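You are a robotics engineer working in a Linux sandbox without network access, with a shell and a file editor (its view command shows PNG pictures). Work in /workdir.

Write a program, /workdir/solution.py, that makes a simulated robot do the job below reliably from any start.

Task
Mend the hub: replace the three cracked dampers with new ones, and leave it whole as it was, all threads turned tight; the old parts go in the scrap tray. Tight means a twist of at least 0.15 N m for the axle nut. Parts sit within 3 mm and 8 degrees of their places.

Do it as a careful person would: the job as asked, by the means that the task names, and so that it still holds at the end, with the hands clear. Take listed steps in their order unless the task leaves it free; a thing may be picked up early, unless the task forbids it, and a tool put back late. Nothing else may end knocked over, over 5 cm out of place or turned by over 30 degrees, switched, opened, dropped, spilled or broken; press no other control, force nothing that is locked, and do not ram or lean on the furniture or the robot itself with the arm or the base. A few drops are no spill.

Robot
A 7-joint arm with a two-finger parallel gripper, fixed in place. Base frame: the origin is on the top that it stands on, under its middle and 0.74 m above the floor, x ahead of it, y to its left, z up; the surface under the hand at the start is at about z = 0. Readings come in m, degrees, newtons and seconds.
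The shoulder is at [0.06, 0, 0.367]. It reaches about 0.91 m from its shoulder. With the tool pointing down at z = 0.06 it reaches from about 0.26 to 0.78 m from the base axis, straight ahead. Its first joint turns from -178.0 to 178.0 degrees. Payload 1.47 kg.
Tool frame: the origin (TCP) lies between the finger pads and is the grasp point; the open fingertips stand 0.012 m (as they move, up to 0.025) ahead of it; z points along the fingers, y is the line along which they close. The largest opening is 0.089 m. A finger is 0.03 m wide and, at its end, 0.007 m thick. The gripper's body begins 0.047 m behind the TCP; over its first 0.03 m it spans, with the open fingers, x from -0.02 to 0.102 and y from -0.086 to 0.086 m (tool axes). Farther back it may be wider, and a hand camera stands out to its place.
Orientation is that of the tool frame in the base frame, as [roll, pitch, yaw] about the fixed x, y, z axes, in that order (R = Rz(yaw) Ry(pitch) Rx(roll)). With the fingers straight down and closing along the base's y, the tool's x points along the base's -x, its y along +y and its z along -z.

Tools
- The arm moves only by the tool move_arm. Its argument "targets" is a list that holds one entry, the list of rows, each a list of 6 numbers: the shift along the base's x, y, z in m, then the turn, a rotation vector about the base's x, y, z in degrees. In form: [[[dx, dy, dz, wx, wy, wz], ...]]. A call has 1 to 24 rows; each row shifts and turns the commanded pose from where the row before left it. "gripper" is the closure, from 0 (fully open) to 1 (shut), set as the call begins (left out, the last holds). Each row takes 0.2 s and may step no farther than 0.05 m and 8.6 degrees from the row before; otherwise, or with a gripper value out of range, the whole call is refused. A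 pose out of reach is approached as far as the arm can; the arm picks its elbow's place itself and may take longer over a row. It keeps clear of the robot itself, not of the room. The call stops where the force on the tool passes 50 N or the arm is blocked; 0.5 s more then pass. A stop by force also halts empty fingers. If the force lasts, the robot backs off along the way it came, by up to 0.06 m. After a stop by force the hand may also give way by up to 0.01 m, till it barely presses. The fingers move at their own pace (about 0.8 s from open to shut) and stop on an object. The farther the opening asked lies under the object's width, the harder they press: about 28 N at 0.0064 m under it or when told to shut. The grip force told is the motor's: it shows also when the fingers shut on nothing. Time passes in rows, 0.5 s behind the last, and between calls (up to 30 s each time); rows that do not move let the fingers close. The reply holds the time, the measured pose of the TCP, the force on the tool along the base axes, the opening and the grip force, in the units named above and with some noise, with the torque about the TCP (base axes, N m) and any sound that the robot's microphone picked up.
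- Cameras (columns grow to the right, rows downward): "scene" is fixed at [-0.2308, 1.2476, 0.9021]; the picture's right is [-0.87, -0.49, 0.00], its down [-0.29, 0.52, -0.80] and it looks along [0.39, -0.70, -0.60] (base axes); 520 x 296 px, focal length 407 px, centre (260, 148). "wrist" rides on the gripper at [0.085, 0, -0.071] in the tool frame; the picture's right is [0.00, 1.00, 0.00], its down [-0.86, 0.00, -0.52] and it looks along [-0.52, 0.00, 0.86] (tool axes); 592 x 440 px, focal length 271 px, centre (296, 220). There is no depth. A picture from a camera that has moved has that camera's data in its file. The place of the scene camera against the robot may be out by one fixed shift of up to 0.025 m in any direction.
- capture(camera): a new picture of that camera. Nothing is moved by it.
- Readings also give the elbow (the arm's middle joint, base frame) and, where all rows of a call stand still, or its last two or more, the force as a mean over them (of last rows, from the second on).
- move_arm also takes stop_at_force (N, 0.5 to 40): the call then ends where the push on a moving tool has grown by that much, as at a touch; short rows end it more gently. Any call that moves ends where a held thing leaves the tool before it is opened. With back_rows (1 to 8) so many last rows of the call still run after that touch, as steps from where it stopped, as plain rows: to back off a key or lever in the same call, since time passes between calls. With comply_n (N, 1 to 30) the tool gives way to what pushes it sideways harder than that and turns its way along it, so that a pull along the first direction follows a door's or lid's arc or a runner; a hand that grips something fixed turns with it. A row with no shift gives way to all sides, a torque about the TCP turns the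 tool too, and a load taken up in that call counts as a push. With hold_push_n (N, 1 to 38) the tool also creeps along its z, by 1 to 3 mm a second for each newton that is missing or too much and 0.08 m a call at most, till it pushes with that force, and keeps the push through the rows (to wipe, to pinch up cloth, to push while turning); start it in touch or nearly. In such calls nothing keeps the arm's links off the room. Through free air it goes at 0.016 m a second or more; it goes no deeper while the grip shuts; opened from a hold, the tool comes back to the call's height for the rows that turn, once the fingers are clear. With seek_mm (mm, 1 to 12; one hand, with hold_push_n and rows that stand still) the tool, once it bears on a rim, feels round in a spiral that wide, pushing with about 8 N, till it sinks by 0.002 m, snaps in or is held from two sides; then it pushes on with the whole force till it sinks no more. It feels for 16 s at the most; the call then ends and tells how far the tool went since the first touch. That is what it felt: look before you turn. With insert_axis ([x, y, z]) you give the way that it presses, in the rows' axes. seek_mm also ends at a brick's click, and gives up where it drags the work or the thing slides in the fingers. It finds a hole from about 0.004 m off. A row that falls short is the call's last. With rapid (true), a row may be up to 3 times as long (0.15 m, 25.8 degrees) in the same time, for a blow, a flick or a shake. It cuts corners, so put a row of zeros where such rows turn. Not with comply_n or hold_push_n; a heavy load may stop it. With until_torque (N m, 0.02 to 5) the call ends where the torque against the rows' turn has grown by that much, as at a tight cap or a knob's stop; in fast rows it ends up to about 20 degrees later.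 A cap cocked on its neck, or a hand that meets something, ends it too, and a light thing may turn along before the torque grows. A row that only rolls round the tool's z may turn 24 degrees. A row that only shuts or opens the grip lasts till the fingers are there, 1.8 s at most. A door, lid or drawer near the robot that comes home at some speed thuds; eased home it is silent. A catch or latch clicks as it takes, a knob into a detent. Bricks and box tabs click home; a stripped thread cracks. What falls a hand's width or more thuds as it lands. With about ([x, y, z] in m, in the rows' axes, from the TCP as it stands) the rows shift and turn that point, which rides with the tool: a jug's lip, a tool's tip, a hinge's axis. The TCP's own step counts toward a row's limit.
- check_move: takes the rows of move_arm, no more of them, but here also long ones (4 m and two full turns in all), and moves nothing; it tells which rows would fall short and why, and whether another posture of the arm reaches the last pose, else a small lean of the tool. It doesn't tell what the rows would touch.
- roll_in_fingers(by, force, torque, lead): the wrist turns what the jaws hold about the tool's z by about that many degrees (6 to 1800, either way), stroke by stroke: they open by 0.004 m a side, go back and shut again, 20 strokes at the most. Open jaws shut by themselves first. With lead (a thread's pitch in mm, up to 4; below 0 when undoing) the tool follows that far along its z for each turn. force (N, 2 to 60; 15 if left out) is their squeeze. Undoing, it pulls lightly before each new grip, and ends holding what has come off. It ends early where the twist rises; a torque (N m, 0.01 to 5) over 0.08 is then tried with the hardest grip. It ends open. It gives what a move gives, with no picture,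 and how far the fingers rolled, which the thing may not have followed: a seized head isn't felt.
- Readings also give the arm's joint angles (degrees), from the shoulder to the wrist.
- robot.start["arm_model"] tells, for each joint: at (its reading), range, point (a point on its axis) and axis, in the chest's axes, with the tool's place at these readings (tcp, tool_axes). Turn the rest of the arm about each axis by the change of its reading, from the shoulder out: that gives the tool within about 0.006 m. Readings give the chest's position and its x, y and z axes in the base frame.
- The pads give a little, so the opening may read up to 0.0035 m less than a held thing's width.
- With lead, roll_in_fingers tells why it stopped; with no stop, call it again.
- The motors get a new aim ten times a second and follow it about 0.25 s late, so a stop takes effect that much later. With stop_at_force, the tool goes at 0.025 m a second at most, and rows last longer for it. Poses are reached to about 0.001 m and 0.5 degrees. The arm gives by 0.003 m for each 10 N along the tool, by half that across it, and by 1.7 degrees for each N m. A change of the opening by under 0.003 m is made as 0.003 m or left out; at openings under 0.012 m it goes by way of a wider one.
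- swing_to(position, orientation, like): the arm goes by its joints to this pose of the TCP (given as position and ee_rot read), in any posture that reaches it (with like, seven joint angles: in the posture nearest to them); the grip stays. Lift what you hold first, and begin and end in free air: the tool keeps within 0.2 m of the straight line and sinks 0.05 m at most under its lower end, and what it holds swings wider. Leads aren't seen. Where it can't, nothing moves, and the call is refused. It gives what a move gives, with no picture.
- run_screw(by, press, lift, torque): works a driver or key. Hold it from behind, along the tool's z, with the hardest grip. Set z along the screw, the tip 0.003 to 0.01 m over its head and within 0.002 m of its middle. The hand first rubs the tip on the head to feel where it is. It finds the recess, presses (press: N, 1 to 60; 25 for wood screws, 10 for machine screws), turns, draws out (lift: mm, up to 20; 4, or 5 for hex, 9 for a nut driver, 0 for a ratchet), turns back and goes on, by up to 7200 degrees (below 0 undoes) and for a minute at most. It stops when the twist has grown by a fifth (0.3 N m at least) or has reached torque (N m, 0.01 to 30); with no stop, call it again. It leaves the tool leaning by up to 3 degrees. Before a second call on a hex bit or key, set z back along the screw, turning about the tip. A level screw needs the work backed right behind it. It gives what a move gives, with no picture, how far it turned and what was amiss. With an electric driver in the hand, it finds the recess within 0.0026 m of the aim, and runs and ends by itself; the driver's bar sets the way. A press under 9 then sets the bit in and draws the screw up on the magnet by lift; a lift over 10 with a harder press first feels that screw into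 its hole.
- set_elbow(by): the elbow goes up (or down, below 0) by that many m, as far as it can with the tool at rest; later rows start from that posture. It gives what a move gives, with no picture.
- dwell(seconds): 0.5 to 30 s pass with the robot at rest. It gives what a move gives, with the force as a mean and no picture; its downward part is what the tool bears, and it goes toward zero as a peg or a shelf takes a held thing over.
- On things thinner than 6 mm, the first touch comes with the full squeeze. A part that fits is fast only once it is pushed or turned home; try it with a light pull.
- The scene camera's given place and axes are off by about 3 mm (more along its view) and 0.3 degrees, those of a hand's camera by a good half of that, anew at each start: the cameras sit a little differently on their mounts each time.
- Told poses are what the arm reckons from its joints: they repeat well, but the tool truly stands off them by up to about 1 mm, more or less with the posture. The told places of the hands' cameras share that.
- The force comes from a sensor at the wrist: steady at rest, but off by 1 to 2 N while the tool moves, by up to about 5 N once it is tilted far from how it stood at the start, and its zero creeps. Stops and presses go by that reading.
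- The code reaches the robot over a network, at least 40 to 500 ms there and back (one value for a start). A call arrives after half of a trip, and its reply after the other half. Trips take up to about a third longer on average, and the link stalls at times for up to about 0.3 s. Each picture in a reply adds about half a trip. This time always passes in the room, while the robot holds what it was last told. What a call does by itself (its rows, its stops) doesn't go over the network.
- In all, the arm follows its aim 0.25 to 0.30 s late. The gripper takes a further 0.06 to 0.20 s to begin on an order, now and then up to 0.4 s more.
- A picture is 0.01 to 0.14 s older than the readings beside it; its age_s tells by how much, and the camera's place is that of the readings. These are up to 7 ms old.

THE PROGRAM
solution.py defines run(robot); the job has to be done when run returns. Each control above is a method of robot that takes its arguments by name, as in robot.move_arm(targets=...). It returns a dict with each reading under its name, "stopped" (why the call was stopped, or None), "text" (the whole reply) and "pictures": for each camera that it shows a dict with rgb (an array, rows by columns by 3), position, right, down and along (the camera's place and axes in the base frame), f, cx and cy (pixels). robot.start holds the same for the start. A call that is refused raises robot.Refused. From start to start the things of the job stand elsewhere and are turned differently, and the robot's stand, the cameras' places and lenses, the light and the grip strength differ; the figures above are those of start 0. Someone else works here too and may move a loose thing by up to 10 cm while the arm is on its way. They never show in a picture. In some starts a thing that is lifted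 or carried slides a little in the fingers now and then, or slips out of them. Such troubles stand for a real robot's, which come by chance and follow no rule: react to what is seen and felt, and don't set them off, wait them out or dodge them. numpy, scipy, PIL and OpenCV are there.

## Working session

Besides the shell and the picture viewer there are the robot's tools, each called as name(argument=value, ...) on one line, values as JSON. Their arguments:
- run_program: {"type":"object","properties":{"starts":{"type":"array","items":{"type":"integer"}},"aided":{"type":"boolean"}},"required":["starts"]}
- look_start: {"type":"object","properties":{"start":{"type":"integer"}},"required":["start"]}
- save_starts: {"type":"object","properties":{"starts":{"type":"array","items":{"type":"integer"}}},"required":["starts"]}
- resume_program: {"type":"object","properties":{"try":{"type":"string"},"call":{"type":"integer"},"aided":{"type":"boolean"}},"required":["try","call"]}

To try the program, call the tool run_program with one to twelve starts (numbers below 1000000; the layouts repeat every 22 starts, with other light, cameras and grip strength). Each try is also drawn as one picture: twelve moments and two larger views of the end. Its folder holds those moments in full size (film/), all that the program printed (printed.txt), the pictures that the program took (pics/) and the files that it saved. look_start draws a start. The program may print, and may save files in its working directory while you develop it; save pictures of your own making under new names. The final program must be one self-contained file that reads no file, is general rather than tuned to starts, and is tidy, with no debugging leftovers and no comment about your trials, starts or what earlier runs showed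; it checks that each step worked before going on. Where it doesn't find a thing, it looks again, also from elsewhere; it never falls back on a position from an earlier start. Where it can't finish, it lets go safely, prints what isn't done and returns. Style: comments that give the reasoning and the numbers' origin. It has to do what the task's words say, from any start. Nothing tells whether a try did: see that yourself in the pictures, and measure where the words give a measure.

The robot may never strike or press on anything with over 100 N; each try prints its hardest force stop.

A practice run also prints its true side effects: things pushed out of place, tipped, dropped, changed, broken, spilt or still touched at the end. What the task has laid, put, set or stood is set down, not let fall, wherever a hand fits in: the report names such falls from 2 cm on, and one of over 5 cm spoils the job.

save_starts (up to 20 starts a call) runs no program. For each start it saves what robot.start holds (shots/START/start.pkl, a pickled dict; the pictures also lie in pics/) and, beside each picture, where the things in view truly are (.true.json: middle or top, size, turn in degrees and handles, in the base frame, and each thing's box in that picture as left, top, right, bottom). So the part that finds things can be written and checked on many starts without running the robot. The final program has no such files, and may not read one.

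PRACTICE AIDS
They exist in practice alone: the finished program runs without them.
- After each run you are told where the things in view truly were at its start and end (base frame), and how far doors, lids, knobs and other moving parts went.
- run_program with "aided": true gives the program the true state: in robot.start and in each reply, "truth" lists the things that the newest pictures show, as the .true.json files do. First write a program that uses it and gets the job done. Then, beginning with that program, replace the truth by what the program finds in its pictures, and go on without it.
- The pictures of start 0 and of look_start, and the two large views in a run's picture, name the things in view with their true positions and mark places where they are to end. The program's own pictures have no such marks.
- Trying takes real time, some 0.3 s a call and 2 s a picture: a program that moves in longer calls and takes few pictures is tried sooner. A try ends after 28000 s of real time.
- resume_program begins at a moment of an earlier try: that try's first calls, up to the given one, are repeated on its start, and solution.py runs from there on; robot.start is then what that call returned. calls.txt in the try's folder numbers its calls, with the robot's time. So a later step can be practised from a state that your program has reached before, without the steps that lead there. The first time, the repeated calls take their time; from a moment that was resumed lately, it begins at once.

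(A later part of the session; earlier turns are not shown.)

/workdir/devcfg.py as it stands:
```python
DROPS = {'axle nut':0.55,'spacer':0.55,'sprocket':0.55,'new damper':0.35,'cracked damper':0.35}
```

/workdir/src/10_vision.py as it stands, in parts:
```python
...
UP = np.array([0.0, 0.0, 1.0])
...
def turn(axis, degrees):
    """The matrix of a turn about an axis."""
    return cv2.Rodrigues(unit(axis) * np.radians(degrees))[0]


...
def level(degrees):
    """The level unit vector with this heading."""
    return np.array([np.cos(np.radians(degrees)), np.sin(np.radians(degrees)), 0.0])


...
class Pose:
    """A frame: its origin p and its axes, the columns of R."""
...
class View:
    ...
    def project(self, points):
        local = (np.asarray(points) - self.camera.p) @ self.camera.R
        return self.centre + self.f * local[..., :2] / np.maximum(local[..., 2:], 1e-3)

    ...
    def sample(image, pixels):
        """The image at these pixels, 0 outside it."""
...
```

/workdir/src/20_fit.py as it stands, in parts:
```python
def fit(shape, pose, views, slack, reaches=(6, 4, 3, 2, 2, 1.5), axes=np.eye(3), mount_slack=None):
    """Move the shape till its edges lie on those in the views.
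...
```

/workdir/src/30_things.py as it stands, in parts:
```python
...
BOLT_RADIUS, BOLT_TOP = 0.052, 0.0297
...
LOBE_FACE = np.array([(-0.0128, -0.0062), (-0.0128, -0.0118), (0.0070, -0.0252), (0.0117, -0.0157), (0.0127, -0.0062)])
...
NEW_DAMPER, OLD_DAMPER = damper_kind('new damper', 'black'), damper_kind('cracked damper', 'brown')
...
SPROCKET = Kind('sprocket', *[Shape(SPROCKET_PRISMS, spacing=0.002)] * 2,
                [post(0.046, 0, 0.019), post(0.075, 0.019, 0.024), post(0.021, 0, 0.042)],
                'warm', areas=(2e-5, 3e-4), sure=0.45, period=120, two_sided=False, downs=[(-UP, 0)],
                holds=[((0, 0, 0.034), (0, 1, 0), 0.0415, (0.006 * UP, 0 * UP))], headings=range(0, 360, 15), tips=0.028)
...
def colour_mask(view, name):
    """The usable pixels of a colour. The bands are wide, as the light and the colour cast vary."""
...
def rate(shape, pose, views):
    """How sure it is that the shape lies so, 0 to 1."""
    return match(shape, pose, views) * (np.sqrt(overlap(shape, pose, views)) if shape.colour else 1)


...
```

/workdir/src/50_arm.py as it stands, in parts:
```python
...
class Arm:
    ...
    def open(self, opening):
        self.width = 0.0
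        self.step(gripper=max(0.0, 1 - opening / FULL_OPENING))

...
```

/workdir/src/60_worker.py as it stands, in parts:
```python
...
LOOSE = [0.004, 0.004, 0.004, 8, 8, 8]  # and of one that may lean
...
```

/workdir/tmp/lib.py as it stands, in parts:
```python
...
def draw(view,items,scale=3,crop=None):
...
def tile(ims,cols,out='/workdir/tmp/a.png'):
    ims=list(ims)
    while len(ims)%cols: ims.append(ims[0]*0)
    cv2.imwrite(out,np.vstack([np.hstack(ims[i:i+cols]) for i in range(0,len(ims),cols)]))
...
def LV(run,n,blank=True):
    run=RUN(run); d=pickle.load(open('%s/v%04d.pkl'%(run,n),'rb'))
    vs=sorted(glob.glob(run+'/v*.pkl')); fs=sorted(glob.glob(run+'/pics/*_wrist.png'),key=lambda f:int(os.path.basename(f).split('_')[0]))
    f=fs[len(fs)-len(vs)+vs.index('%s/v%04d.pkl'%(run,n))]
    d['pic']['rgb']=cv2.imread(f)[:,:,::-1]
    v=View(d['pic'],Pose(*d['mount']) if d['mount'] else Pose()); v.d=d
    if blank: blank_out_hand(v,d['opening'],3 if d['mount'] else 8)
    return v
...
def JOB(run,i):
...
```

```bash
cd /workdir && grep -n "DROP spacer z109" -B12 -A75 runs/026_start36/log.txt | grep -v "travel$" | cut -c1-220
```

```text
214- 266.6  120        . move_arm d=2x [ 0.  0. 30.] [0. 0. 0.] -> [241.6 489.5 154.8] e [-0.5 -0.4 -0. ] F [0.4, 0.0, -0.3] Mz -0.02 w 0.038 ff 0.1 
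215- 266.6  120    pinch spacer
216- 266.6  120      choose_grasp spacer 0
217- 266.6  120        = (5.7 5.7 26.8 | y45.0 t180.0) w 0.022
219- 297.5  121        . move_arm d=1x [ 0.  0. 20.] [0. 0. 0.] -> [242.1 489.3 173.8] e [ 0.  -0.6 -1. ] F [0.6, 0.1, -0.5] Mz -0.01 w 0.038 ff 0.0 
220- 298.4  122        . swing_to dq=1 q=[68, 21, 1, 115, 0, 44, 0] -> [242.2 489.9 184.5] e [ 0.1 -0.  -0.3] F [0.4, 0.0, -0.5] Mz -0.01 w 0.038 ff 0.1 
221- 299.3  123      . move_arm gripper=0.57 d=1x [0. 0. 0.] [0. 0. 0.] -> [242.  489.9 184.3] e [-0.1 -0.  -0.5] F [0.47, -0.03, -0.54] Mz -0.01 w 0.038 ff 0.0 
222- 300.9  124      . move_arm stop_at_force=4.0 d=5x [  0.   0. -25.] [0. 0. 0.] -> [242.2 490.  159.1] e [ 0.1  0.1 -0.7] F [0.3, 0.1, -0.3] Mz -0.01 w 0.038 ff 0.1 
223- 303.4  125      . move_arm stop_at_force=4.0 d=9x [  0.   0. -35.] [0. 0. 0.] -> [242.1 490.  124.8] e [ 0.   0.1 -0. ] F [0.4, -0.1, -0.2] Mz -0.01 w 0.038 ff 0.1 
224- 304.7  126      . move_arm gripper=1.0 d=1x [0. 0. 0.] [0. 0. 0.] -> [242.  489.9 124.7] e [-0.1 -0.  -0.1] F [0.45, -0.12, -0.23] Mz -0.01 w 0.0221 ff 28.1 
225- 304.7  126    lift spacer 0.141
226: 304.7  128      !!!! DROP spacer z109 r8
227- 307.9  129      . move_arm d=4x [ 0.  0. 43.] [0. 0. 0.] -> [242.  489.6 135.7] e [0. 0. 0.] F [0.29, -0.06, -0.47] Mz -0.01 w 0.0221 ff 28.2 
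228- 307.9  129      MISHAP the hand was held up on its way
229- 307.9  129  recover
230- 308.7  130    . move_arm gripper=1.0 d=1x [0. 0. 0.] [0. 0. 0.] -> [242.  489.6 135.7] e [0. 0. 0.] F [0.26, -0.11, -0.46] Mz -0.01 w 0.0221 ff 27.9 
231- 308.7  130  put_aside spacer
232- 308.7  130    locate_part spacer
233- 308.7  130    set_down
235- 309.9  131        . move_arm d=2x [ 0.   0.  44.3] [0. 0. 0.] -> [241.7 489.3 179.7] e [-0.3 -0.3 -0.3] F [0.5, -0.1, -0.7] Mz -0.02 w 0.0221 ff 28.1 
236- 311.1  132        . swing_to dq=1 q=[52, 28, 1, 110, 0, 42, 0] -> [389.8 436.4 149.7] e [-0.   0.1 -0.3] F [0.2, -0.1, -0.6] Mz -0.01 w 0.0221 ff 28.1 
237- 312.4  133        . move_arm d=3x [  0.    0.  -63.3] [0. 0. 0.] -> [390.3 436.4  86.9] e [0. 0. 0.] F [0.3, 0.2, -0.1] Mz 0.0 w 0.0 ff 22.3 stopped in row 3: the held thing left the tool; the commanded pose is now 
238- 312.4  133        MISHAP the part slipped
239- 312.4  133  recover
240- 313.3  134    . move_arm gripper=1.0 d=1x [0. 0. 0.] [0. 0. 0.] -> [390.1 436.   86.9] e [-0.2 -0.4  0. ] F [0.22, 0.04, -0.32] Mz -0.01 w 0.0 ff 23.0 
241- 314.6  135    . move_arm gripper=0.82 d=1x [0. 0. 0.] [0. 0. 0.] -> [390.1 436.   86.9] e [-0.2 -0.4  0. ] F [0.21, 0.04, -0.31] Mz -0.01 w 0.016 ff 0.1 
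242- 315.6  136    . move_arm d=2x [ 0.2 -0.1 30. ] [0. 0. 0.] -> [390.3 436.3 116.9] e [-0.2  0.   0. ] F [0.3, 0.1, -0.3] Mz -0.01 w 0.016 ff 0.1 
243- 315.6  136  put_aside spacer
244- 315.6  136    locate_part spacer
245- 315.6  136      find spacer
247- 316.8  137          . swing_to dq=2 q=[51, 22, 2, 102, -1, 55, 1] -> [399.6 448.4 240.4] e [-0.  -0.4 -0.1] F [0.3, 0.0, -0.3] Mz -0.02 w 0.016 ff 0.0 
248- 316.8  138        capture
249- 316.8  138        examine spacer [0.386 0.426 0.008]
251- 319.5  139            . swing_to dq=0 q=[55, 28, 0, 115, 0, 37, 62] -> [366.7 428.9 125.8] e [-0.4  0.1  0. ] F [0.2, 0.0, -0.2] Mz -0.02 w 0.016 ff 0.1 
252- 319.5  140          capture
254- 323.3  141            . swing_to dq=2 q=[49, 28, 2, 115, -2, 37, -61] -> [393.6 408.7 125.6] e [ 0.4 -0.1 -0.2] F [0.3, -0.2, -0.2] Mz -0.02 w 0.016 ff 0.0 
255- 323.3  142          capture
256- 323.3  142            best_fit (386.6 427.9 -0.5 | y2.9 t0.6) rating 0.59
257- 323.3  142          = True (386.5 428.0 0.0 | y4.6 t0.0) TRUTH d=[-0.5  1.   0. ] yaw -78.0 tilt 0
258- 323.3  142  #### STEP 7 take the sprocket off
259- 323.3  142  put_aside sprocket
260- 323.3  142    locate_part sprocket
261- 323.3  142    pinch sprocket
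262- 323.3  142      choose_grasp sprocket 0
263- 323.3  142        = (0.0 0.0 51.6 | y45.0 t180.0) w 0.042
265- 325.4  143        . move_arm d=2x [ 0.   0.  44.2] [0. 0. 0.] -> [392.5 408.5 170.5] e [-0.7 -0.3  0.5] F [0.2, -0.3, -0.5] Mz -0.02 w 0.016 ff 0.0 
266- 328.2  144        . swing_to dq=1 q=[68, 20, 2, 117, -1, 43, 1] -> [239.  482.3 179.7] e [-0.3 -0.1 -0.3] F [0.4, -0.2, -0.2] Mz -0.01 w 0.016 ff 0.1 
267- 329.1  145        . move_arm d=1x [  0.    0.  -12.4] [0. 0. 0.] -> [239.4 482.7 166.9] e [ 0.1  0.3 -0.7] F [0.3, -0.1, -0.3] Mz -0.01 w 0.016 ff 0.1 
268- 331.3  146      . move_arm gripper=0.35 d=1x [0. 0. 0.] [0. 0. 0.] -> [239.4 483.  167.9] e [0.1 0.6 0.3] F [0.36, -0.17, -0.24] Mz -0.02 w 0.0571 ff 0.1 
269- 333.2  147      . move_arm stop_at_force=4.0 d=6x [  0.   0. -25.] [0. 0. 0.] -> [239.4 482.8 142.5] e [ 0.1  0.4 -0.1] F [0.1, -0.1, -0.2] Mz -0.01 w 0.0571 ff 0.1 
270- 335.6  148      . move_arm stop_at_force=4.0 d=9x [  0.   0. -35.] [0. 0. 0.] -> [239.4 482.7 107.3] e [ 0.1  0.3 -0.3] F [0.3, -0.1, -0.2] Mz -0.02 w 0.0571 ff 0.1 
271- 337.5  149      . move_arm gripper=1.0 d=1x [0. 0. 0.] [0. 0. 0.] -> [239.5 482.3 107.8] e [ 0.2 -0.1  0.2] F [0.32, -0.24, -0.09] Mz -0.04 w 0.042 ff 28.1 
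272- 337.5  149    lift sprocket 0.141
273- 339.7  150      . move_arm d=8x [ 0.  0. 85.] [0. 0. 0.] -> [239.5 482.5 192.2] e [ 0.2  0.1 -0.4] F [0.2, -0.1, -6.5] Mz -0.02 w 0.042 ff 28.1 
274- 339.7  151      capture
275- 339.7  151      measure_grip
276- 339.7  151          best_fit (239.1 482.6 140.6 | y24.8 t0.4) rating 0.72
277- 339.7  151        = (-0.06 -0.18 51.74 | [0.1 0.3 0. ]) rate 0.72 TRUTH d=[-0.   0.5 -0.5] yaw 25.0 tilt 0
278- 339.7  151    set_down
280- 339.7  153        !!!! DROP sprocket z156 r1
281- 344.4  154        . move_arm d=1x [ 0.  0. 15.] [0. 0. 0.] -> [239.  482.8 207.4] e [0. 0. 0.] F [0.11, -0.24, -0.43] Mz -0.01 w 0.0 ff 19.9 
282- 344.4  154        MISHAP the part slipped
283- 344.4  154  recover
284- 345.3  155    . move_arm gripper=1.0 d=1x [0. 0. 0.] [0. 0. 0.] -> [239.  482.8 207.5] e [0.  0.  0.1] F [0.12, -0.23, -0.43] Mz -0.01 w 0.0 ff 20.2 
285- 346.6  156    . move_arm gripper=0.82 d=1x [0. 0. 0.] [0. 0. 0.] -> [239.  482.8 207.5] e [0.  0.  0.1] F [0.1, -0.2, -0.44] Mz -0.01 w 0.016 ff 0.2 
286- 346.6  156  put_aside sprocket
287- 346.6  156    locate_part sprocket
289- 348.7  157        . swing_to dq=0 q=[71, 17, 1, 119, 0, 44, 62] -> [217.2 478.7 188.6] e [-0.1  0.   0.2] F [0.2, -0.1, -0.2] Mz -0.01 w 0.016 ff 0.1 
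290- 348.7  158      capture
292- 352.5  159        . swing_to dq=2 q=[65, 17, 2, 120, -1, 43, -61] -> [253.3 465.3 188.8] e [-0.2  0.1  0.4] F [0.2, -0.1, 0.0] Mz -0.01 w 0.016 ff 0.1 
293- 352.5  160      capture
294- 352.5  160      is_fitted sprocket
295- 352.5  160          best_fit (239.2 482.7 56.0 | y24.5 t0.0) rating 0.72
296- 352.5  160        = True (239.3 482.4 56.0 | y24.7 t0.0) TRUTH d=[0.3 0.4 0. ] yaw 25.0 tilt 0
297- 352.5  160    pinch sprocket
298- 352.5  160      choose_grasp sprocket 0
299- 352.5  160        = (0.0 0.0 51.6 | y45.0 t180.0) w 0.042
301- 356.6  161        . swing_to dq=1 q=[71, 20, -2, 117, 1, 43, 0] -> [239.3 482.9 177.3] e [-0.   0.5 -0.3] F [0.2, -0.2, -0.4] Mz -0.01 w 0.016 ff 0.0 
```

```bash
cd /workdir && cat > tmp/t12.py <<'EOF'
exec(open('/workdir/tmp/lib.py').read())
ims=[]
for run,ns in (('026_start32',(312,314,334,336)),('026_start36',(394,396,408,410))):
    job=JOB(run,99)
    for n in ns:
        v=LV(run,n); c=v.project(job.hub.pose.p+0.06*UP).astype(int)
        im=cv2.copyMakeBorder(v.rgb[:,:,::-1],200,200,200,200,0)[c[1]+200-110:c[1]+200+110,c[0]+200-110:c[0]+200+110]
        ims.append(cv2.resize(im,None,fx=2,fy=2,interpolation=cv2.INTER_CUBIC))
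for n in (655,657,659,661):
    v=LV('026_start32',n); ims.append(cv2.resize(v.rgb[:,76:516,::-1],(440,440)))
tile(ims,4)
EOF
python3 tmp/t12.py
```

```text
(no output)
```

View /workdir/tmp/a.png

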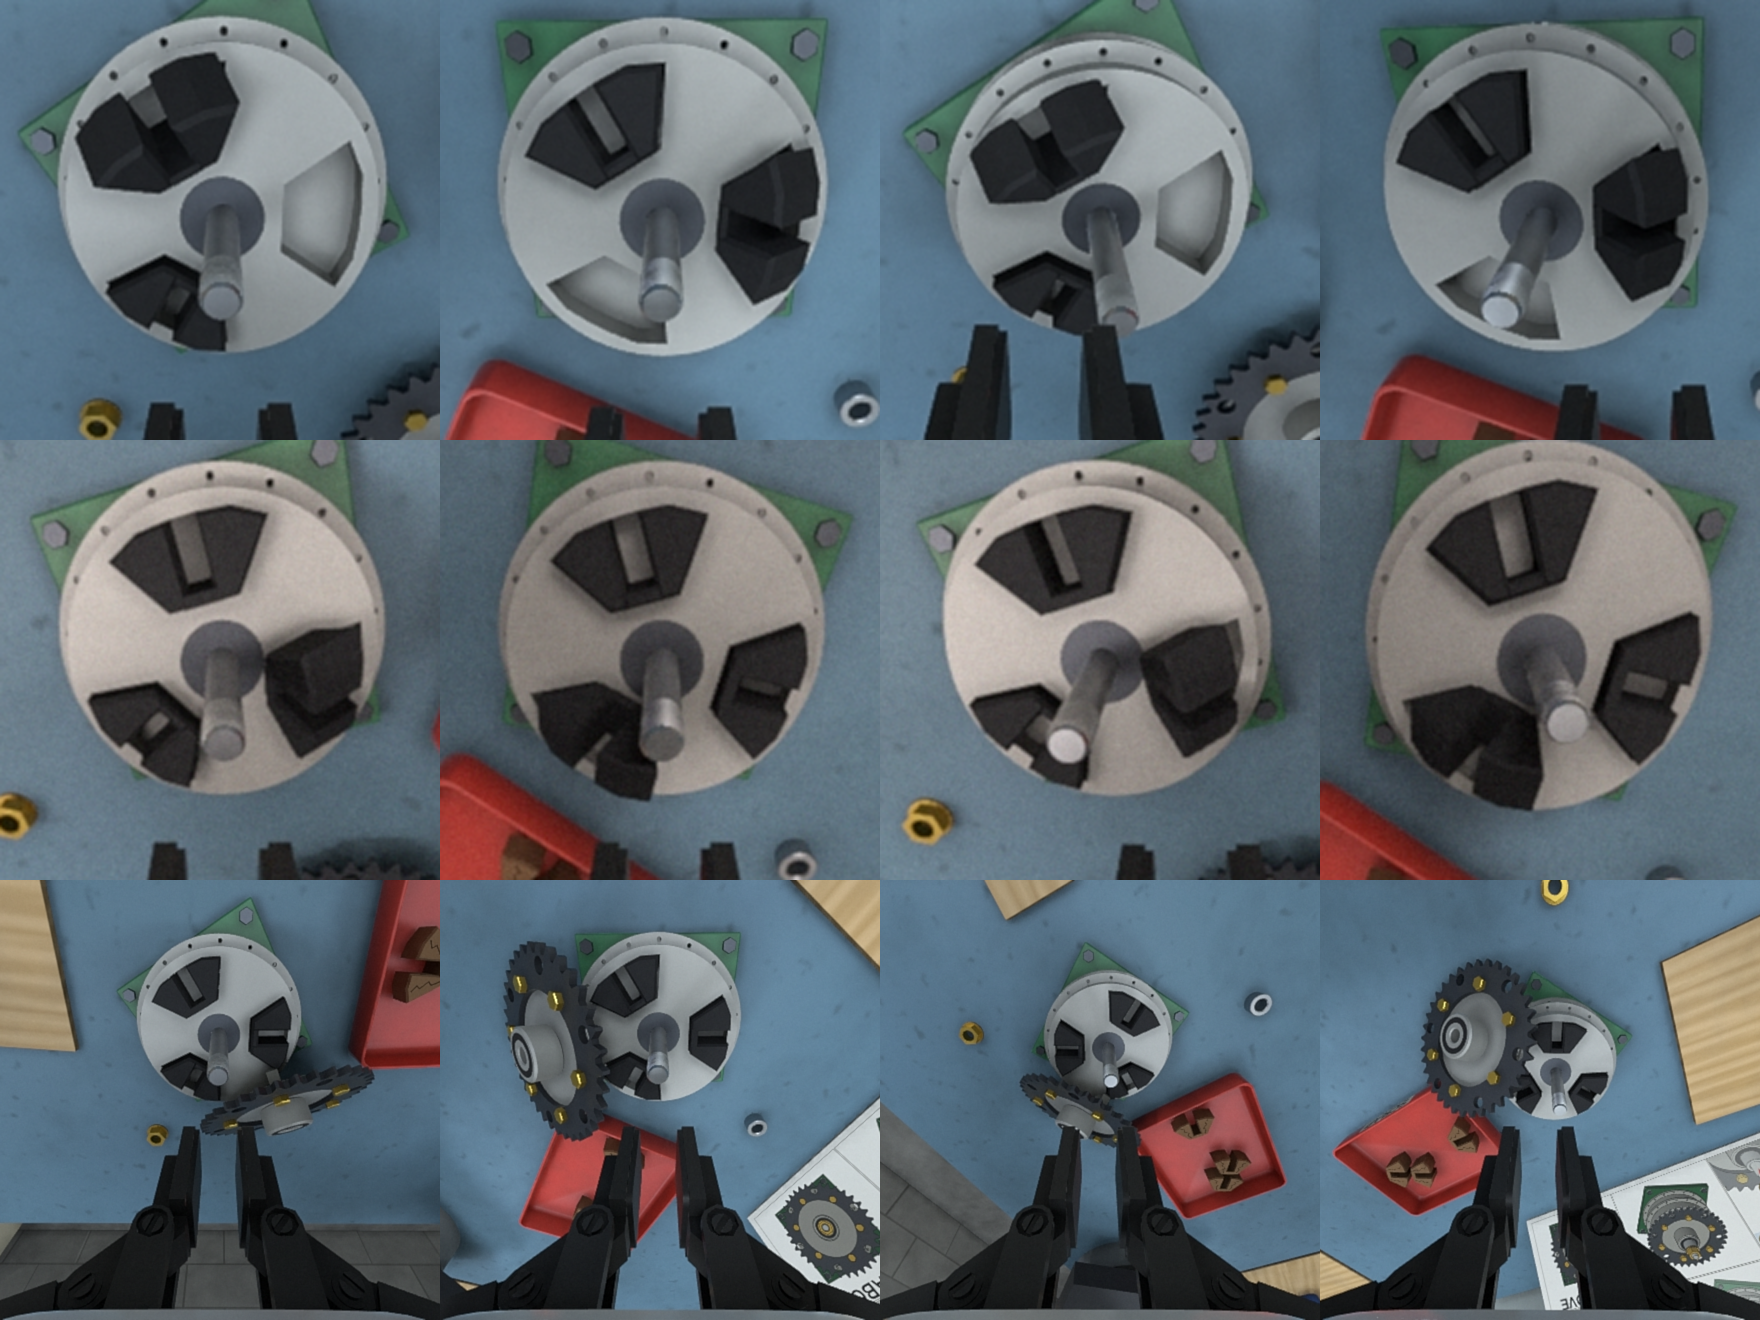

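```bash
cd /workdir && cat > tmp/t13.py <<'EOF'
exec(open('/workdir/tmp/lib.py').read())
import time
def attitudes(step,period,lowest):
    out=[]
    for tilt in np.arange(0,lowest+1,step):
        n=max(1,round(360*np.sin(np.radians(tilt))/step))
        for a in np.arange(n)*360/n:
            out+=[turn(level(a),tilt)@turn(UP,y) for y in np.arange(0,period,step)]
    return np.array(out)
def search(kind,marks,Rs,views,place,within,cell,blur,K):
    size=np.linalg.norm(marks,axis=1).max()
    m=int(size/cell)+2; n=np.round(np.array(within)/cell).astype(int)
    grid=np.stack(np.meshgrid(*[np.arange(-k-m,k+m+1)*cell for k in n],indexing='ij'),-1)+place
    vol=0
    for v in views:
        s=blur*v.f/np.linalg.norm(v.camera.p-place)
        img=cv2.GaussianBlur(np.where(v.usable,colour_mask(v,kind.colour),0.5 if kind is not SPROCKET else 0).astype(np.float32),(0,0),s)
        vol=vol+v.sample(img,v.project(grid))
    res=[]
    a,b,c=2*n+1
    for R in Rs:
        tot=sum(vol[i:i+a,j:j+b,k:k+c] for i,j,k in np.round(marks@R.T/cell).astype(int)+m)
        idx=np.unravel_index(tot.argmax(),tot.shape)
        res.append((tot[idx]/len(marks)/len(views),Pose(place+(idx-n)*cell,R)@Pose(-kind.middle)))
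    return sorted(res,key=lambda r:-r[0])[:K]
ims=[]
for run,ns,name,place in (('026_start32',(312,314,334,336),'d',(0.185,-0.521,0.07)),('026_start36',(394,396,408,410),'d',(0.24,0.45,0.07)),('026_start32',(655,657,659,661),'s',(0.2,-0.42,0.05))):
    vs=[LV(run,n) for n in ns]; kind=NEW_DAMPER if name=='d' else SPROCKET
    if name=='s': use=vs[1:]
    else: use=vs[1:]
    t=time.time()
    if name=='d':
        marks=kind.shape.corners-kind.middle; marks=np.unique(np.round(marks*0.97/0.003),axis=0)*0.003 if 0 else np.array([(x,y*s,z) for x,y in LOBE_FACE for s in (1,-1) for z in (0.001,0.0227)])-kind.middle
        Rs=attitudes(15,360,90); res=search(kind,marks,Rs,use,np.array(place),(0.016,0.016,0.02),0.002,0.0015,100)
    else:
        marks=np.array([BOLT_RADIUS*level(a)+0.027*UP for a in range(0,360,60)])-kind.middle
        Rs=attitudes(10,60,90); res=search(kind,marks,Rs,use,np.array(place),(0.08,0.08,0.06),0.004,0.004,30)
    print(len(marks),len(Rs),'search %.1fs'%(time.time()-t)); t=time.time()
    out=[]
    for i,(s,p) in enumerate(res):
        q=fit(kind.shape,p,use,LOOSE,(8,5,3,2))[0]; out.append((rate(kind.shape,q,use),i,s,q))
    print('fit %.1fs'%(time.time()-t)); out.sort(key=lambda o:-o[0])
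    tr=min([x for x in vs[1].d['truth'] if x['name'].endswith(kind.name)],key=lambda x:np.linalg.norm(np.array(x['centre'])-place))
    print(tr['centre'],tr['tilt'])
    for r,i,s,q in out[:8]: print('  %.2f rank %d %.2f'%(r,i,s),(q@kind.middle).round(4),'tilt %.0f yaw %.0f'%(q.tilt,q.yaw))
    ims+=[draw(v,[(kind.shape,out[0][3])],3 if name=='d' else 1.5,360) for v in vs]
tile(ims,4)
EOF
python3 tmp/t13.py
```

```text
20 2496 search 0.3s
fit 2.9s
[0.182, -0.522, 0.066] 132
  0.31 rank 66 0.88 [ 0.1855 -0.5233  0.0624] tilt 62 yaw 63
  0.26 rank 34 0.89 [ 0.1812 -0.5203  0.0605] tilt 97 yaw -167
  0.26 rank 33 0.89 [ 0.1813 -0.5203  0.0609] tilt 82 yaw -166
  0.26 rank 79 0.88 [ 0.1781 -0.5206  0.0589] tilt 80 yaw 74
  0.26 rank 49 0.89 [ 0.1805 -0.521   0.0557] tilt 40 yaw -106
  0.25 rank 48 0.89 [ 0.1862 -0.5206  0.0649] tilt 76 yaw -11
  0.25 rank 98 0.87 [ 0.18   -0.5212  0.0565] tilt 68 yaw -124
  0.25 rank 60 0.88 [ 0.1785 -0.518   0.0543] tilt 77 yaw 168
20 2496 search 0.3s
fit 2.5s
[0.239, 0.448, 0.072] 62
  0.31 rank 50 0.87 [0.2352 0.4458 0.0597] tilt 58 yaw -87
  0.29 rank 68 0.86 [0.2287 0.4407 0.0588] tilt 74 yaw -35
  0.29 rank 90 0.85 [0.2331 0.4426 0.0502] tilt 72 yaw 138
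  0.29 rank 55 0.86 [0.2361 0.4462 0.0597] tilt 71 yaw -68
  0.28 rank 11 0.89 [0.2353 0.4469 0.0579] tilt 68 yaw -71
  0.28 rank 8 0.89 [0.2387 0.4484 0.0565] tilt 89 yaw -67
  0.28 rank 13 0.89 [0.2392 0.4482 0.0564] tilt 92 yaw 121
  0.28 rank 14 0.89 [0.2392 0.4481 0.0564] tilt 88 yaw 121
6 1344 search 0.3s
fit 1.8s
[0.198, -0.397, 0.053] 44
  0.76 rank 0 0.38 [ 0.1978 -0.3967  0.0527] tilt 44 yaw -1
  0.76 rank 1 0.37 [ 0.1979 -0.3967  0.0527] tilt 44 yaw -1
  0.76 rank 2 0.36 [ 0.1979 -0.3967  0.0527] tilt 44 yaw -1
  0.43 rank 27 0.25 [ 0.1966 -0.3983  0.0501] tilt 47 yaw -1
  0.40 rank 3 0.35 [ 0.1965 -0.3991  0.0493] tilt 47 yaw 1
  0.37 rank 6 0.29 [ 0.1947 -0.3966  0.0504] tilt 46 yaw -1
  0.34 rank 4 0.32 [ 0.2005 -0.3972  0.0542] tilt 42 yaw 2
  0.33 rank 8 0.28 [ 0.1969 -0.4     0.0483] tilt 48 yaw -3
```

View /workdir/tmp/a.png

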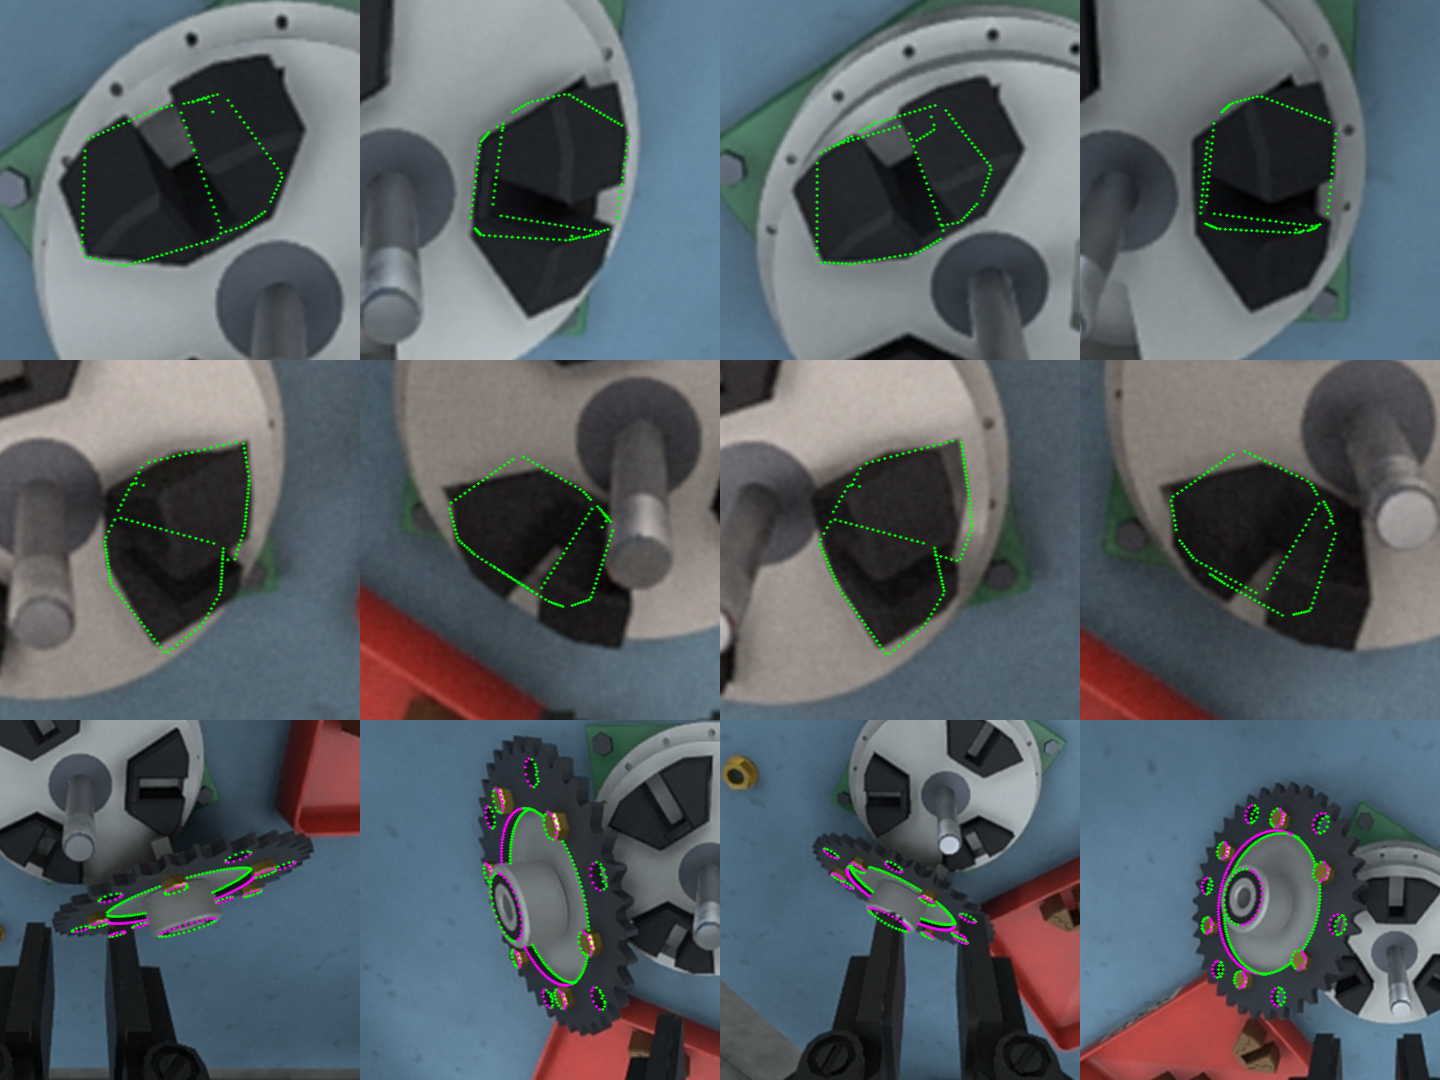

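```bash
cd /workdir && wc -l src/*.py dev.py && cat src/10_vision.py src/20_fit.py
```

```text
  224 src/10_vision.py
   51 src/20_fit.py
  361 src/30_things.py
  143 src/40_room.py
  160 src/50_arm.py
  333 src/60_worker.py
  389 src/70_job.py
  149 dev.py
 1810 total
import contextlib
import functools
import time

import cv2
import numpy as np
from scipy.spatial.transform import Rotation

UP = np.array([0.0, 0.0, 1.0])


def unit(vectors):
    return np.asarray(vectors) / np.linalg.norm(vectors, axis=-1, keepdims=True)


def turn(axis, degrees):
    """The matrix of a turn about an axis."""
    return cv2.Rodrigues(unit(axis) * np.radians(degrees))[0]


def rotation_vector(matrix):
    """Axis times angle (degrees) of a turn."""
    return Rotation.from_matrix(matrix).as_rotvec(degrees=True)


def level(degrees):
    """The level unit vector with this heading."""
    return np.array([np.cos(np.radians(degrees)), np.sin(np.radians(degrees)), 0.0])


def heading_of(vector):
    return np.degrees(np.arctan2(vector[1], vector[0]))


def angle_between(a, b):
    return np.degrees(np.arccos(np.clip(unit(a) @ unit(b), -1, 1)))


def swing_between(a, b):
    """The least turn that takes direction a to b."""
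    axis = np.cross(a, b)
    return turn(axis if np.linalg.norm(axis) > 1e-9 else [1, 0, 0], angle_between(a, b))


def wrap(degrees, period=360.0):
    return (degrees + period / 2) % period - period / 2


class Pose:
    """A frame: its origin p and its axes, the columns of R."""

    def __init__(self, p=(0, 0, 0), R=np.eye(3)):
        self.p, self.R = np.array(p, float), np.array(R, float)

    @staticmethod
    def upright(p, yaw):
        return Pose(p, turn(UP, yaw))

    def __matmul__(self, other):
        if isinstance(other, Pose):
            return Pose(self.p + self.R @ other.p, self.R @ other.R)
        return np.asarray(other) @ self.R.T + self.p

    def inverse(self):
        return Pose(-self.R.T @ self.p, self.R.T)

    def shifted(self, shift):
        return Pose(self.p + shift, self.R)

    def nudged(self, step):
        """Moved by a shift (m) and a rotation vector (radians) about its own origin."""
        return Pose(self.p + step[:3], cv2.Rodrigues(np.asarray(step[3:], float))[0] @ self.R)

    @property
    def yaw(self):
        return heading_of(self.R[:, 0])

    @property
    def tilt(self):
        return angle_between(self.R[:, 2], UP)


def ring(radius, corners=32, at=(0, 0), phase=0.0):
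    """A regular polygon, anticlockwise."""
    angles = np.radians(phase) + np.arange(corners) * 2 * np.pi / corners
    return np.asarray(at) + radius * np.c_[np.cos(angles), np.sin(angles)]


class Shape:
    """A solid made of upright prisms, with points along its edges to be looked for in pictures.

    A prism is (outline, bottom, top, edges); one that tapers has two outlines. An anticlockwise
    outline adds matter, a clockwise one cuts a hole. `edges` names those that show: t(op),
    b(ottom), s(ides), and the l(ower) or u(pper) rim of a taper where it joins an upright wall.
    `colour` is given where the whole solid has one that can be told from the rest.
    Of a `matt` solid only the edges on its outline show.
    """

    CELL = 0.00025

    def __init__(self, prisms, colour=None, spacing=0.0015, matt=False):
        self.colour, self.solids = colour, []
        self.radius = max(np.abs(outline).max() for outline, *_ in prisms) + 0.001
        # For the test of sight the solid is a grid of columns, each with a bottom and a top.
        n = int(2 * self.radius / self.CELL) + 1
        self.bottoms, self.tops = np.full((n, n), 1.0), np.full((n, n), -1.0)
        rows = []
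        for outline, z0, z1, edges in prisms:
            outlines = outline if np.ndim(outline) == 3 else (outline, outline)
            low, high = (np.c_[o, np.full(len(o), z)] for o, z in zip(outlines, (z0, z1)))
            rows += self._edge_rows(low, high, edges, spacing)
            cells = [np.round((o + self.radius) / self.CELL * 16).astype(np.int32) for o in outlines]
            mask = np.minimum(*[cv2.fillPoly(np.zeros((n, n), np.uint8), [c], 1, shift=4) for c in cells])
            if cv2.contourArea(cells[0], True) > 0:
                self.solids.append((low, high))
                mask = cv2.erode(mask, np.ones((3, 3))) > 0
                self.bottoms[mask] = np.minimum(self.bottoms[mask], z0)
                self.tops[mask] = np.maximum(self.tops[mask], z1)
            else:
                mask = cv2.dilate(mask, np.ones((3, 3))) > 0
                self.tops[mask] = np.minimum(self.tops[mask], z0)
        self.corners = np.vstack([rim for solid in self.solids for rim in solid])
        self.points, self.tangents, self.faces_a, self.faces_b = (np.array(column) for column in zip(*rows))
        self.faint = matt | ((self.faces_a * self.faces_b).sum(1) > 0.95)

    @staticmethod
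    def _edge_rows(low, high, edges, spacing):
        """For points along the edges: place, direction, and the normals of the two faces that meet there."""
        sides = np.roll(low, -1, 0) - low
        walls, faces = unit(np.cross(sides, UP)), unit(np.cross(sides, high - low))
        for i in range(len(low)):
            for name, a, b, other in (('t', high[i - 1], high[i], UP), ('b', low[i - 1], low[i], -UP),
                                      ('u', high[i - 1], high[i], walls[i - 1]), ('l', low[i - 1], low[i], walls[i - 1]),
                                      ('s', low[i], high[i], faces[i])):
                if name in edges:
                    n = max(1, int(np.linalg.norm(b - a) / spacing))
                    yield from ((a + (b - a) * (k + 0.5) / n, unit(b - a), faces[i - 1], other) for k in range(n))

    def hides(self, points, eye):
        """Whether the solid lies between each point and the eye (all in its own frame)."""
        march = points[:, None] + unit(eye - points)[:, None] * np.arange(0.001, 2.5 * self.radius, 0.001)[:, None]
        cells = np.clip(np.round((march[..., :2] + self.radius) / self.CELL).astype(int), 0, len(self.tops) - 1)
        column = cells[..., 1], cells[..., 0]
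        return ((march[..., 2] > self.bottoms[column] + 1e-4) & (march[..., 2] < self.tops[column] - 1e-4)).any(1)

    def edges_seen(self, eye):
        """Indices of the edge points that show from the eye, and which of them are on the outline."""
        rays = eye - self.points
        a, b = (rays * self.faces_a).sum(1) > 0, (rays * self.faces_b).sum(1) > 0
        index = np.flatnonzero(np.where(self.faint, a != b, a | b))
        index = index[~self.hides(self.points[index], eye)]
        return index, (a != b)[index]


# The wrist camera in the tool's frame, as told (x right, y down, z along).
CAMERA = Pose([0.085, 0, -0.071], turn([0, 1, 0], -31.15) @ turn(UP, 90))


class View:
    """A picture of the wrist camera. `mount` is how the camera truly sits against its told pose."""

    def __init__(self, picture, mount=Pose()):
        self.rgb = np.ascontiguousarray(picture['rgb'])
        self.told = Pose(picture['position'], np.array([picture[k] for k in ('right', 'down', 'along')]).T)
        self.camera, self.tool = self.told @ mount, self.told @ CAMERA.inverse()
        self.f = picture['f']
        # Pixel indices count from the middle of the first pixel, the camera's data from its edge.
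        self.centre = np.array([picture['cx'], picture['cy']]) - 0.5
        self.usable = np.ones(self.rgb.shape[:2], np.uint8)
        self.usable[:3] = self.usable[-3:] = self.usable[:, :3] = self.usable[:, -3:] = 0
        self.smoothed = cv2.GaussianBlur(self.rgb.astype(np.float32), (0, 0), 0.6)

    def project(self, points):
        local = (np.asarray(points) - self.camera.p) @ self.camera.R
        return self.centre + self.f * local[..., :2] / np.maximum(local[..., 2:], 1e-3)

    def at_height(self, pixels, z):
        """Where the rays through these pixels meet the height z."""
        flat = (np.asarray(pixels, float) - self.centre) / self.f
        rays = np.concatenate([flat, np.ones_like(flat[..., :1])], -1) @ self.camera.R.T
        return self.camera.p + rays * (z - self.camera.p[2]) / np.minimum(rays[..., 2:], -1e-3)

    @staticmethod
    def sample(image, pixels):
        """The image at these pixels, 0 outside it."""
        flat = np.clip(pixels, -9, 9999).reshape(-1, 2).astype(np.float32)
        width = 1024
        padded = np.zeros((-(-max(len(flat), 1) // width) * width, 2), np.float32)
        padded[:len(flat)] = flat
        values = cv2.remap(image, padded.reshape(-1, width, 2), None, cv2.INTER_LINEAR)
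        return values.reshape(-1, *image.shape[2:])[:len(flat)].reshape(pixels.shape[:-1] + image.shape[2:])

    def edge_points(self, shape, pose):
        """The shape's visible edge points (own frame), their normals in the picture, and which are on its outline."""
        index, outline = shape.edges_seen(pose.inverse() @ self.camera.p)
        points = shape.points[index]
        pixels = self.project(pose @ points)
        along = self.project(pose @ (points + 1e-4 * shape.tangents[index])) - pixels
        length = np.linalg.norm(along, axis=1)
        # An edge seen end on has no direction worth following.
        keep = (self.sample(self.usable, pixels) > 0) & (length > 0.25 * np.percentile(np.r_[length, 0], 90))
        return points[keep], along[keep, ::-1] * [1, -1] / length[keep, None], outline[keep]

    def find_edges(self, shape, pose, reach):
        """Look across each visible edge of the shape, up to `reach` pixels, for a step in colour.

        Gives what edge_points gives, with the steps' offsets and their sharpness (0 to 1) put in.
        """
        points, normals, outline = self.edge_points(shape, pose)
        pixels, along = self.project(pose @ points), normals[:, ::-1] * [-1, 1]
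        steps = np.arange(-reach - 1, reach + 1.01, 0.5)
        lines = pixels[:, None] + normals[:, None] * steps[:, None]
        colours = sum(self.sample(self.smoothed, lines + k * along[:, None]) for k in (-1, 0, 1)) / 3
        # Contrast is taken against the brightness at hand, so that steps between dark faces count too.
        slope = np.linalg.norm(colours[:, 2:] - colours[:, :-2], axis=2)
        gain = 1 / (20 + np.linalg.norm(colours[:, 1:-1], axis=2))
        peaks = (slope[:, 1:-1] >= slope[:, :-2]) & (slope[:, 1:-1] > slope[:, 2:])
        contrast = (slope * gain)[:, 1:-1]
        sharp = peaks * contrast ** 2 / (contrast ** 2 + 0.08 ** 2)
        best = np.argmax(sharp * np.exp(-0.5 * (steps[2:-2] / reach) ** 2), axis=1)
        row = np.arange(len(best))
        a, b, c = (slope[row, best + k] for k in range(3))
        offsets = steps[2:-2][best] + 0.25 * np.clip((a - c) / np.minimum(a - 2 * b + c, -1e-6), -1, 1)
        return points, normals, offsets, sharp[row, best], outline


def fit(shape, pose, views, slack, reaches=(6, 4, 3, 2, 2, 1.5), axes=np.eye(3), mount_slack=None):
    """Move the shape till its edges lie on those in the views.

    `slack` is how far the pose may be out, as standard deviations along and about the `axes` (m,
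    degrees; 0 holds it fast). With `mount_slack` the camera's seat on its mount is fitted too.
    Gives the pose, the share of edge points that were found within a pixel, and the seat.
    """
    scale = np.r_[slack, np.zeros(6) if mount_slack is None else mount_slack] * np.tile([1] * 3 + [np.pi / 180] * 3, 2)
    free = np.flatnonzero(scale)
    x = np.zeros(12)

    def placed(x):
        if mount_slack is not None:
            for view in views:
                view.camera = view.told @ Pose().nudged((x * scale)[6:])
        return pose.nudged(((x * scale)[:6].reshape(2, 3) @ axes.T).ravel())

    def across(x, found):
        now = placed(x)
        return np.concatenate([(v.project(now @ f[0]) * f[1]).sum(1) for v, f in zip(views, found)])

    for reach in reaches:
        now = placed(x)
        found = [view.find_edges(shape, now, reach) for view in views]
        base = across(x, found)
        if len(base) < 12:
            break
        offsets, sharp = (np.concatenate([f[k] for f in found]) for k in (2, 3))
        slopes = np.stack([(across(x + 1e-3 * np.eye(12)[k], found) - base) / 1e-3 for k in free], 1)
        # Neighbouring edge points err alike: a view counts as 30 readings, each good to 0.3 pixels.
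        worth = 30 * len(views) / len(base) / 0.3 ** 2
        step = np.zeros(len(free))
        for width in (reach, reach / 2, reach / 3, reach / 3):
            weights = worth * sharp / (1 + ((offsets - slopes @ step) / width) ** 2) ** 2
            step = np.linalg.solve(slopes.T @ (slopes * weights[:, None]) + np.eye(len(free)),
                                   slopes.T @ (weights * offsets) - x[free])
        x[free] += step
    now = placed(x)
    return now, match(shape, now, views), Pose().nudged((x * scale)[6:])


def match(shape, pose, views):
    """How well the views bear the pose out, 0 to 1. Outlines count thrice: inner edges may be faint."""
    scores = []
    for view in views:
        _, _, offsets, sharp, outline = view.find_edges(shape, pose, 2)
        if len(offsets) >= 12:
            scores.append(np.average(sharp * np.exp(-0.5 * (offsets / 0.8) ** 2), weights=1 + 2 * outline))
    return float(np.mean(scores)) if scores else 0.0
```

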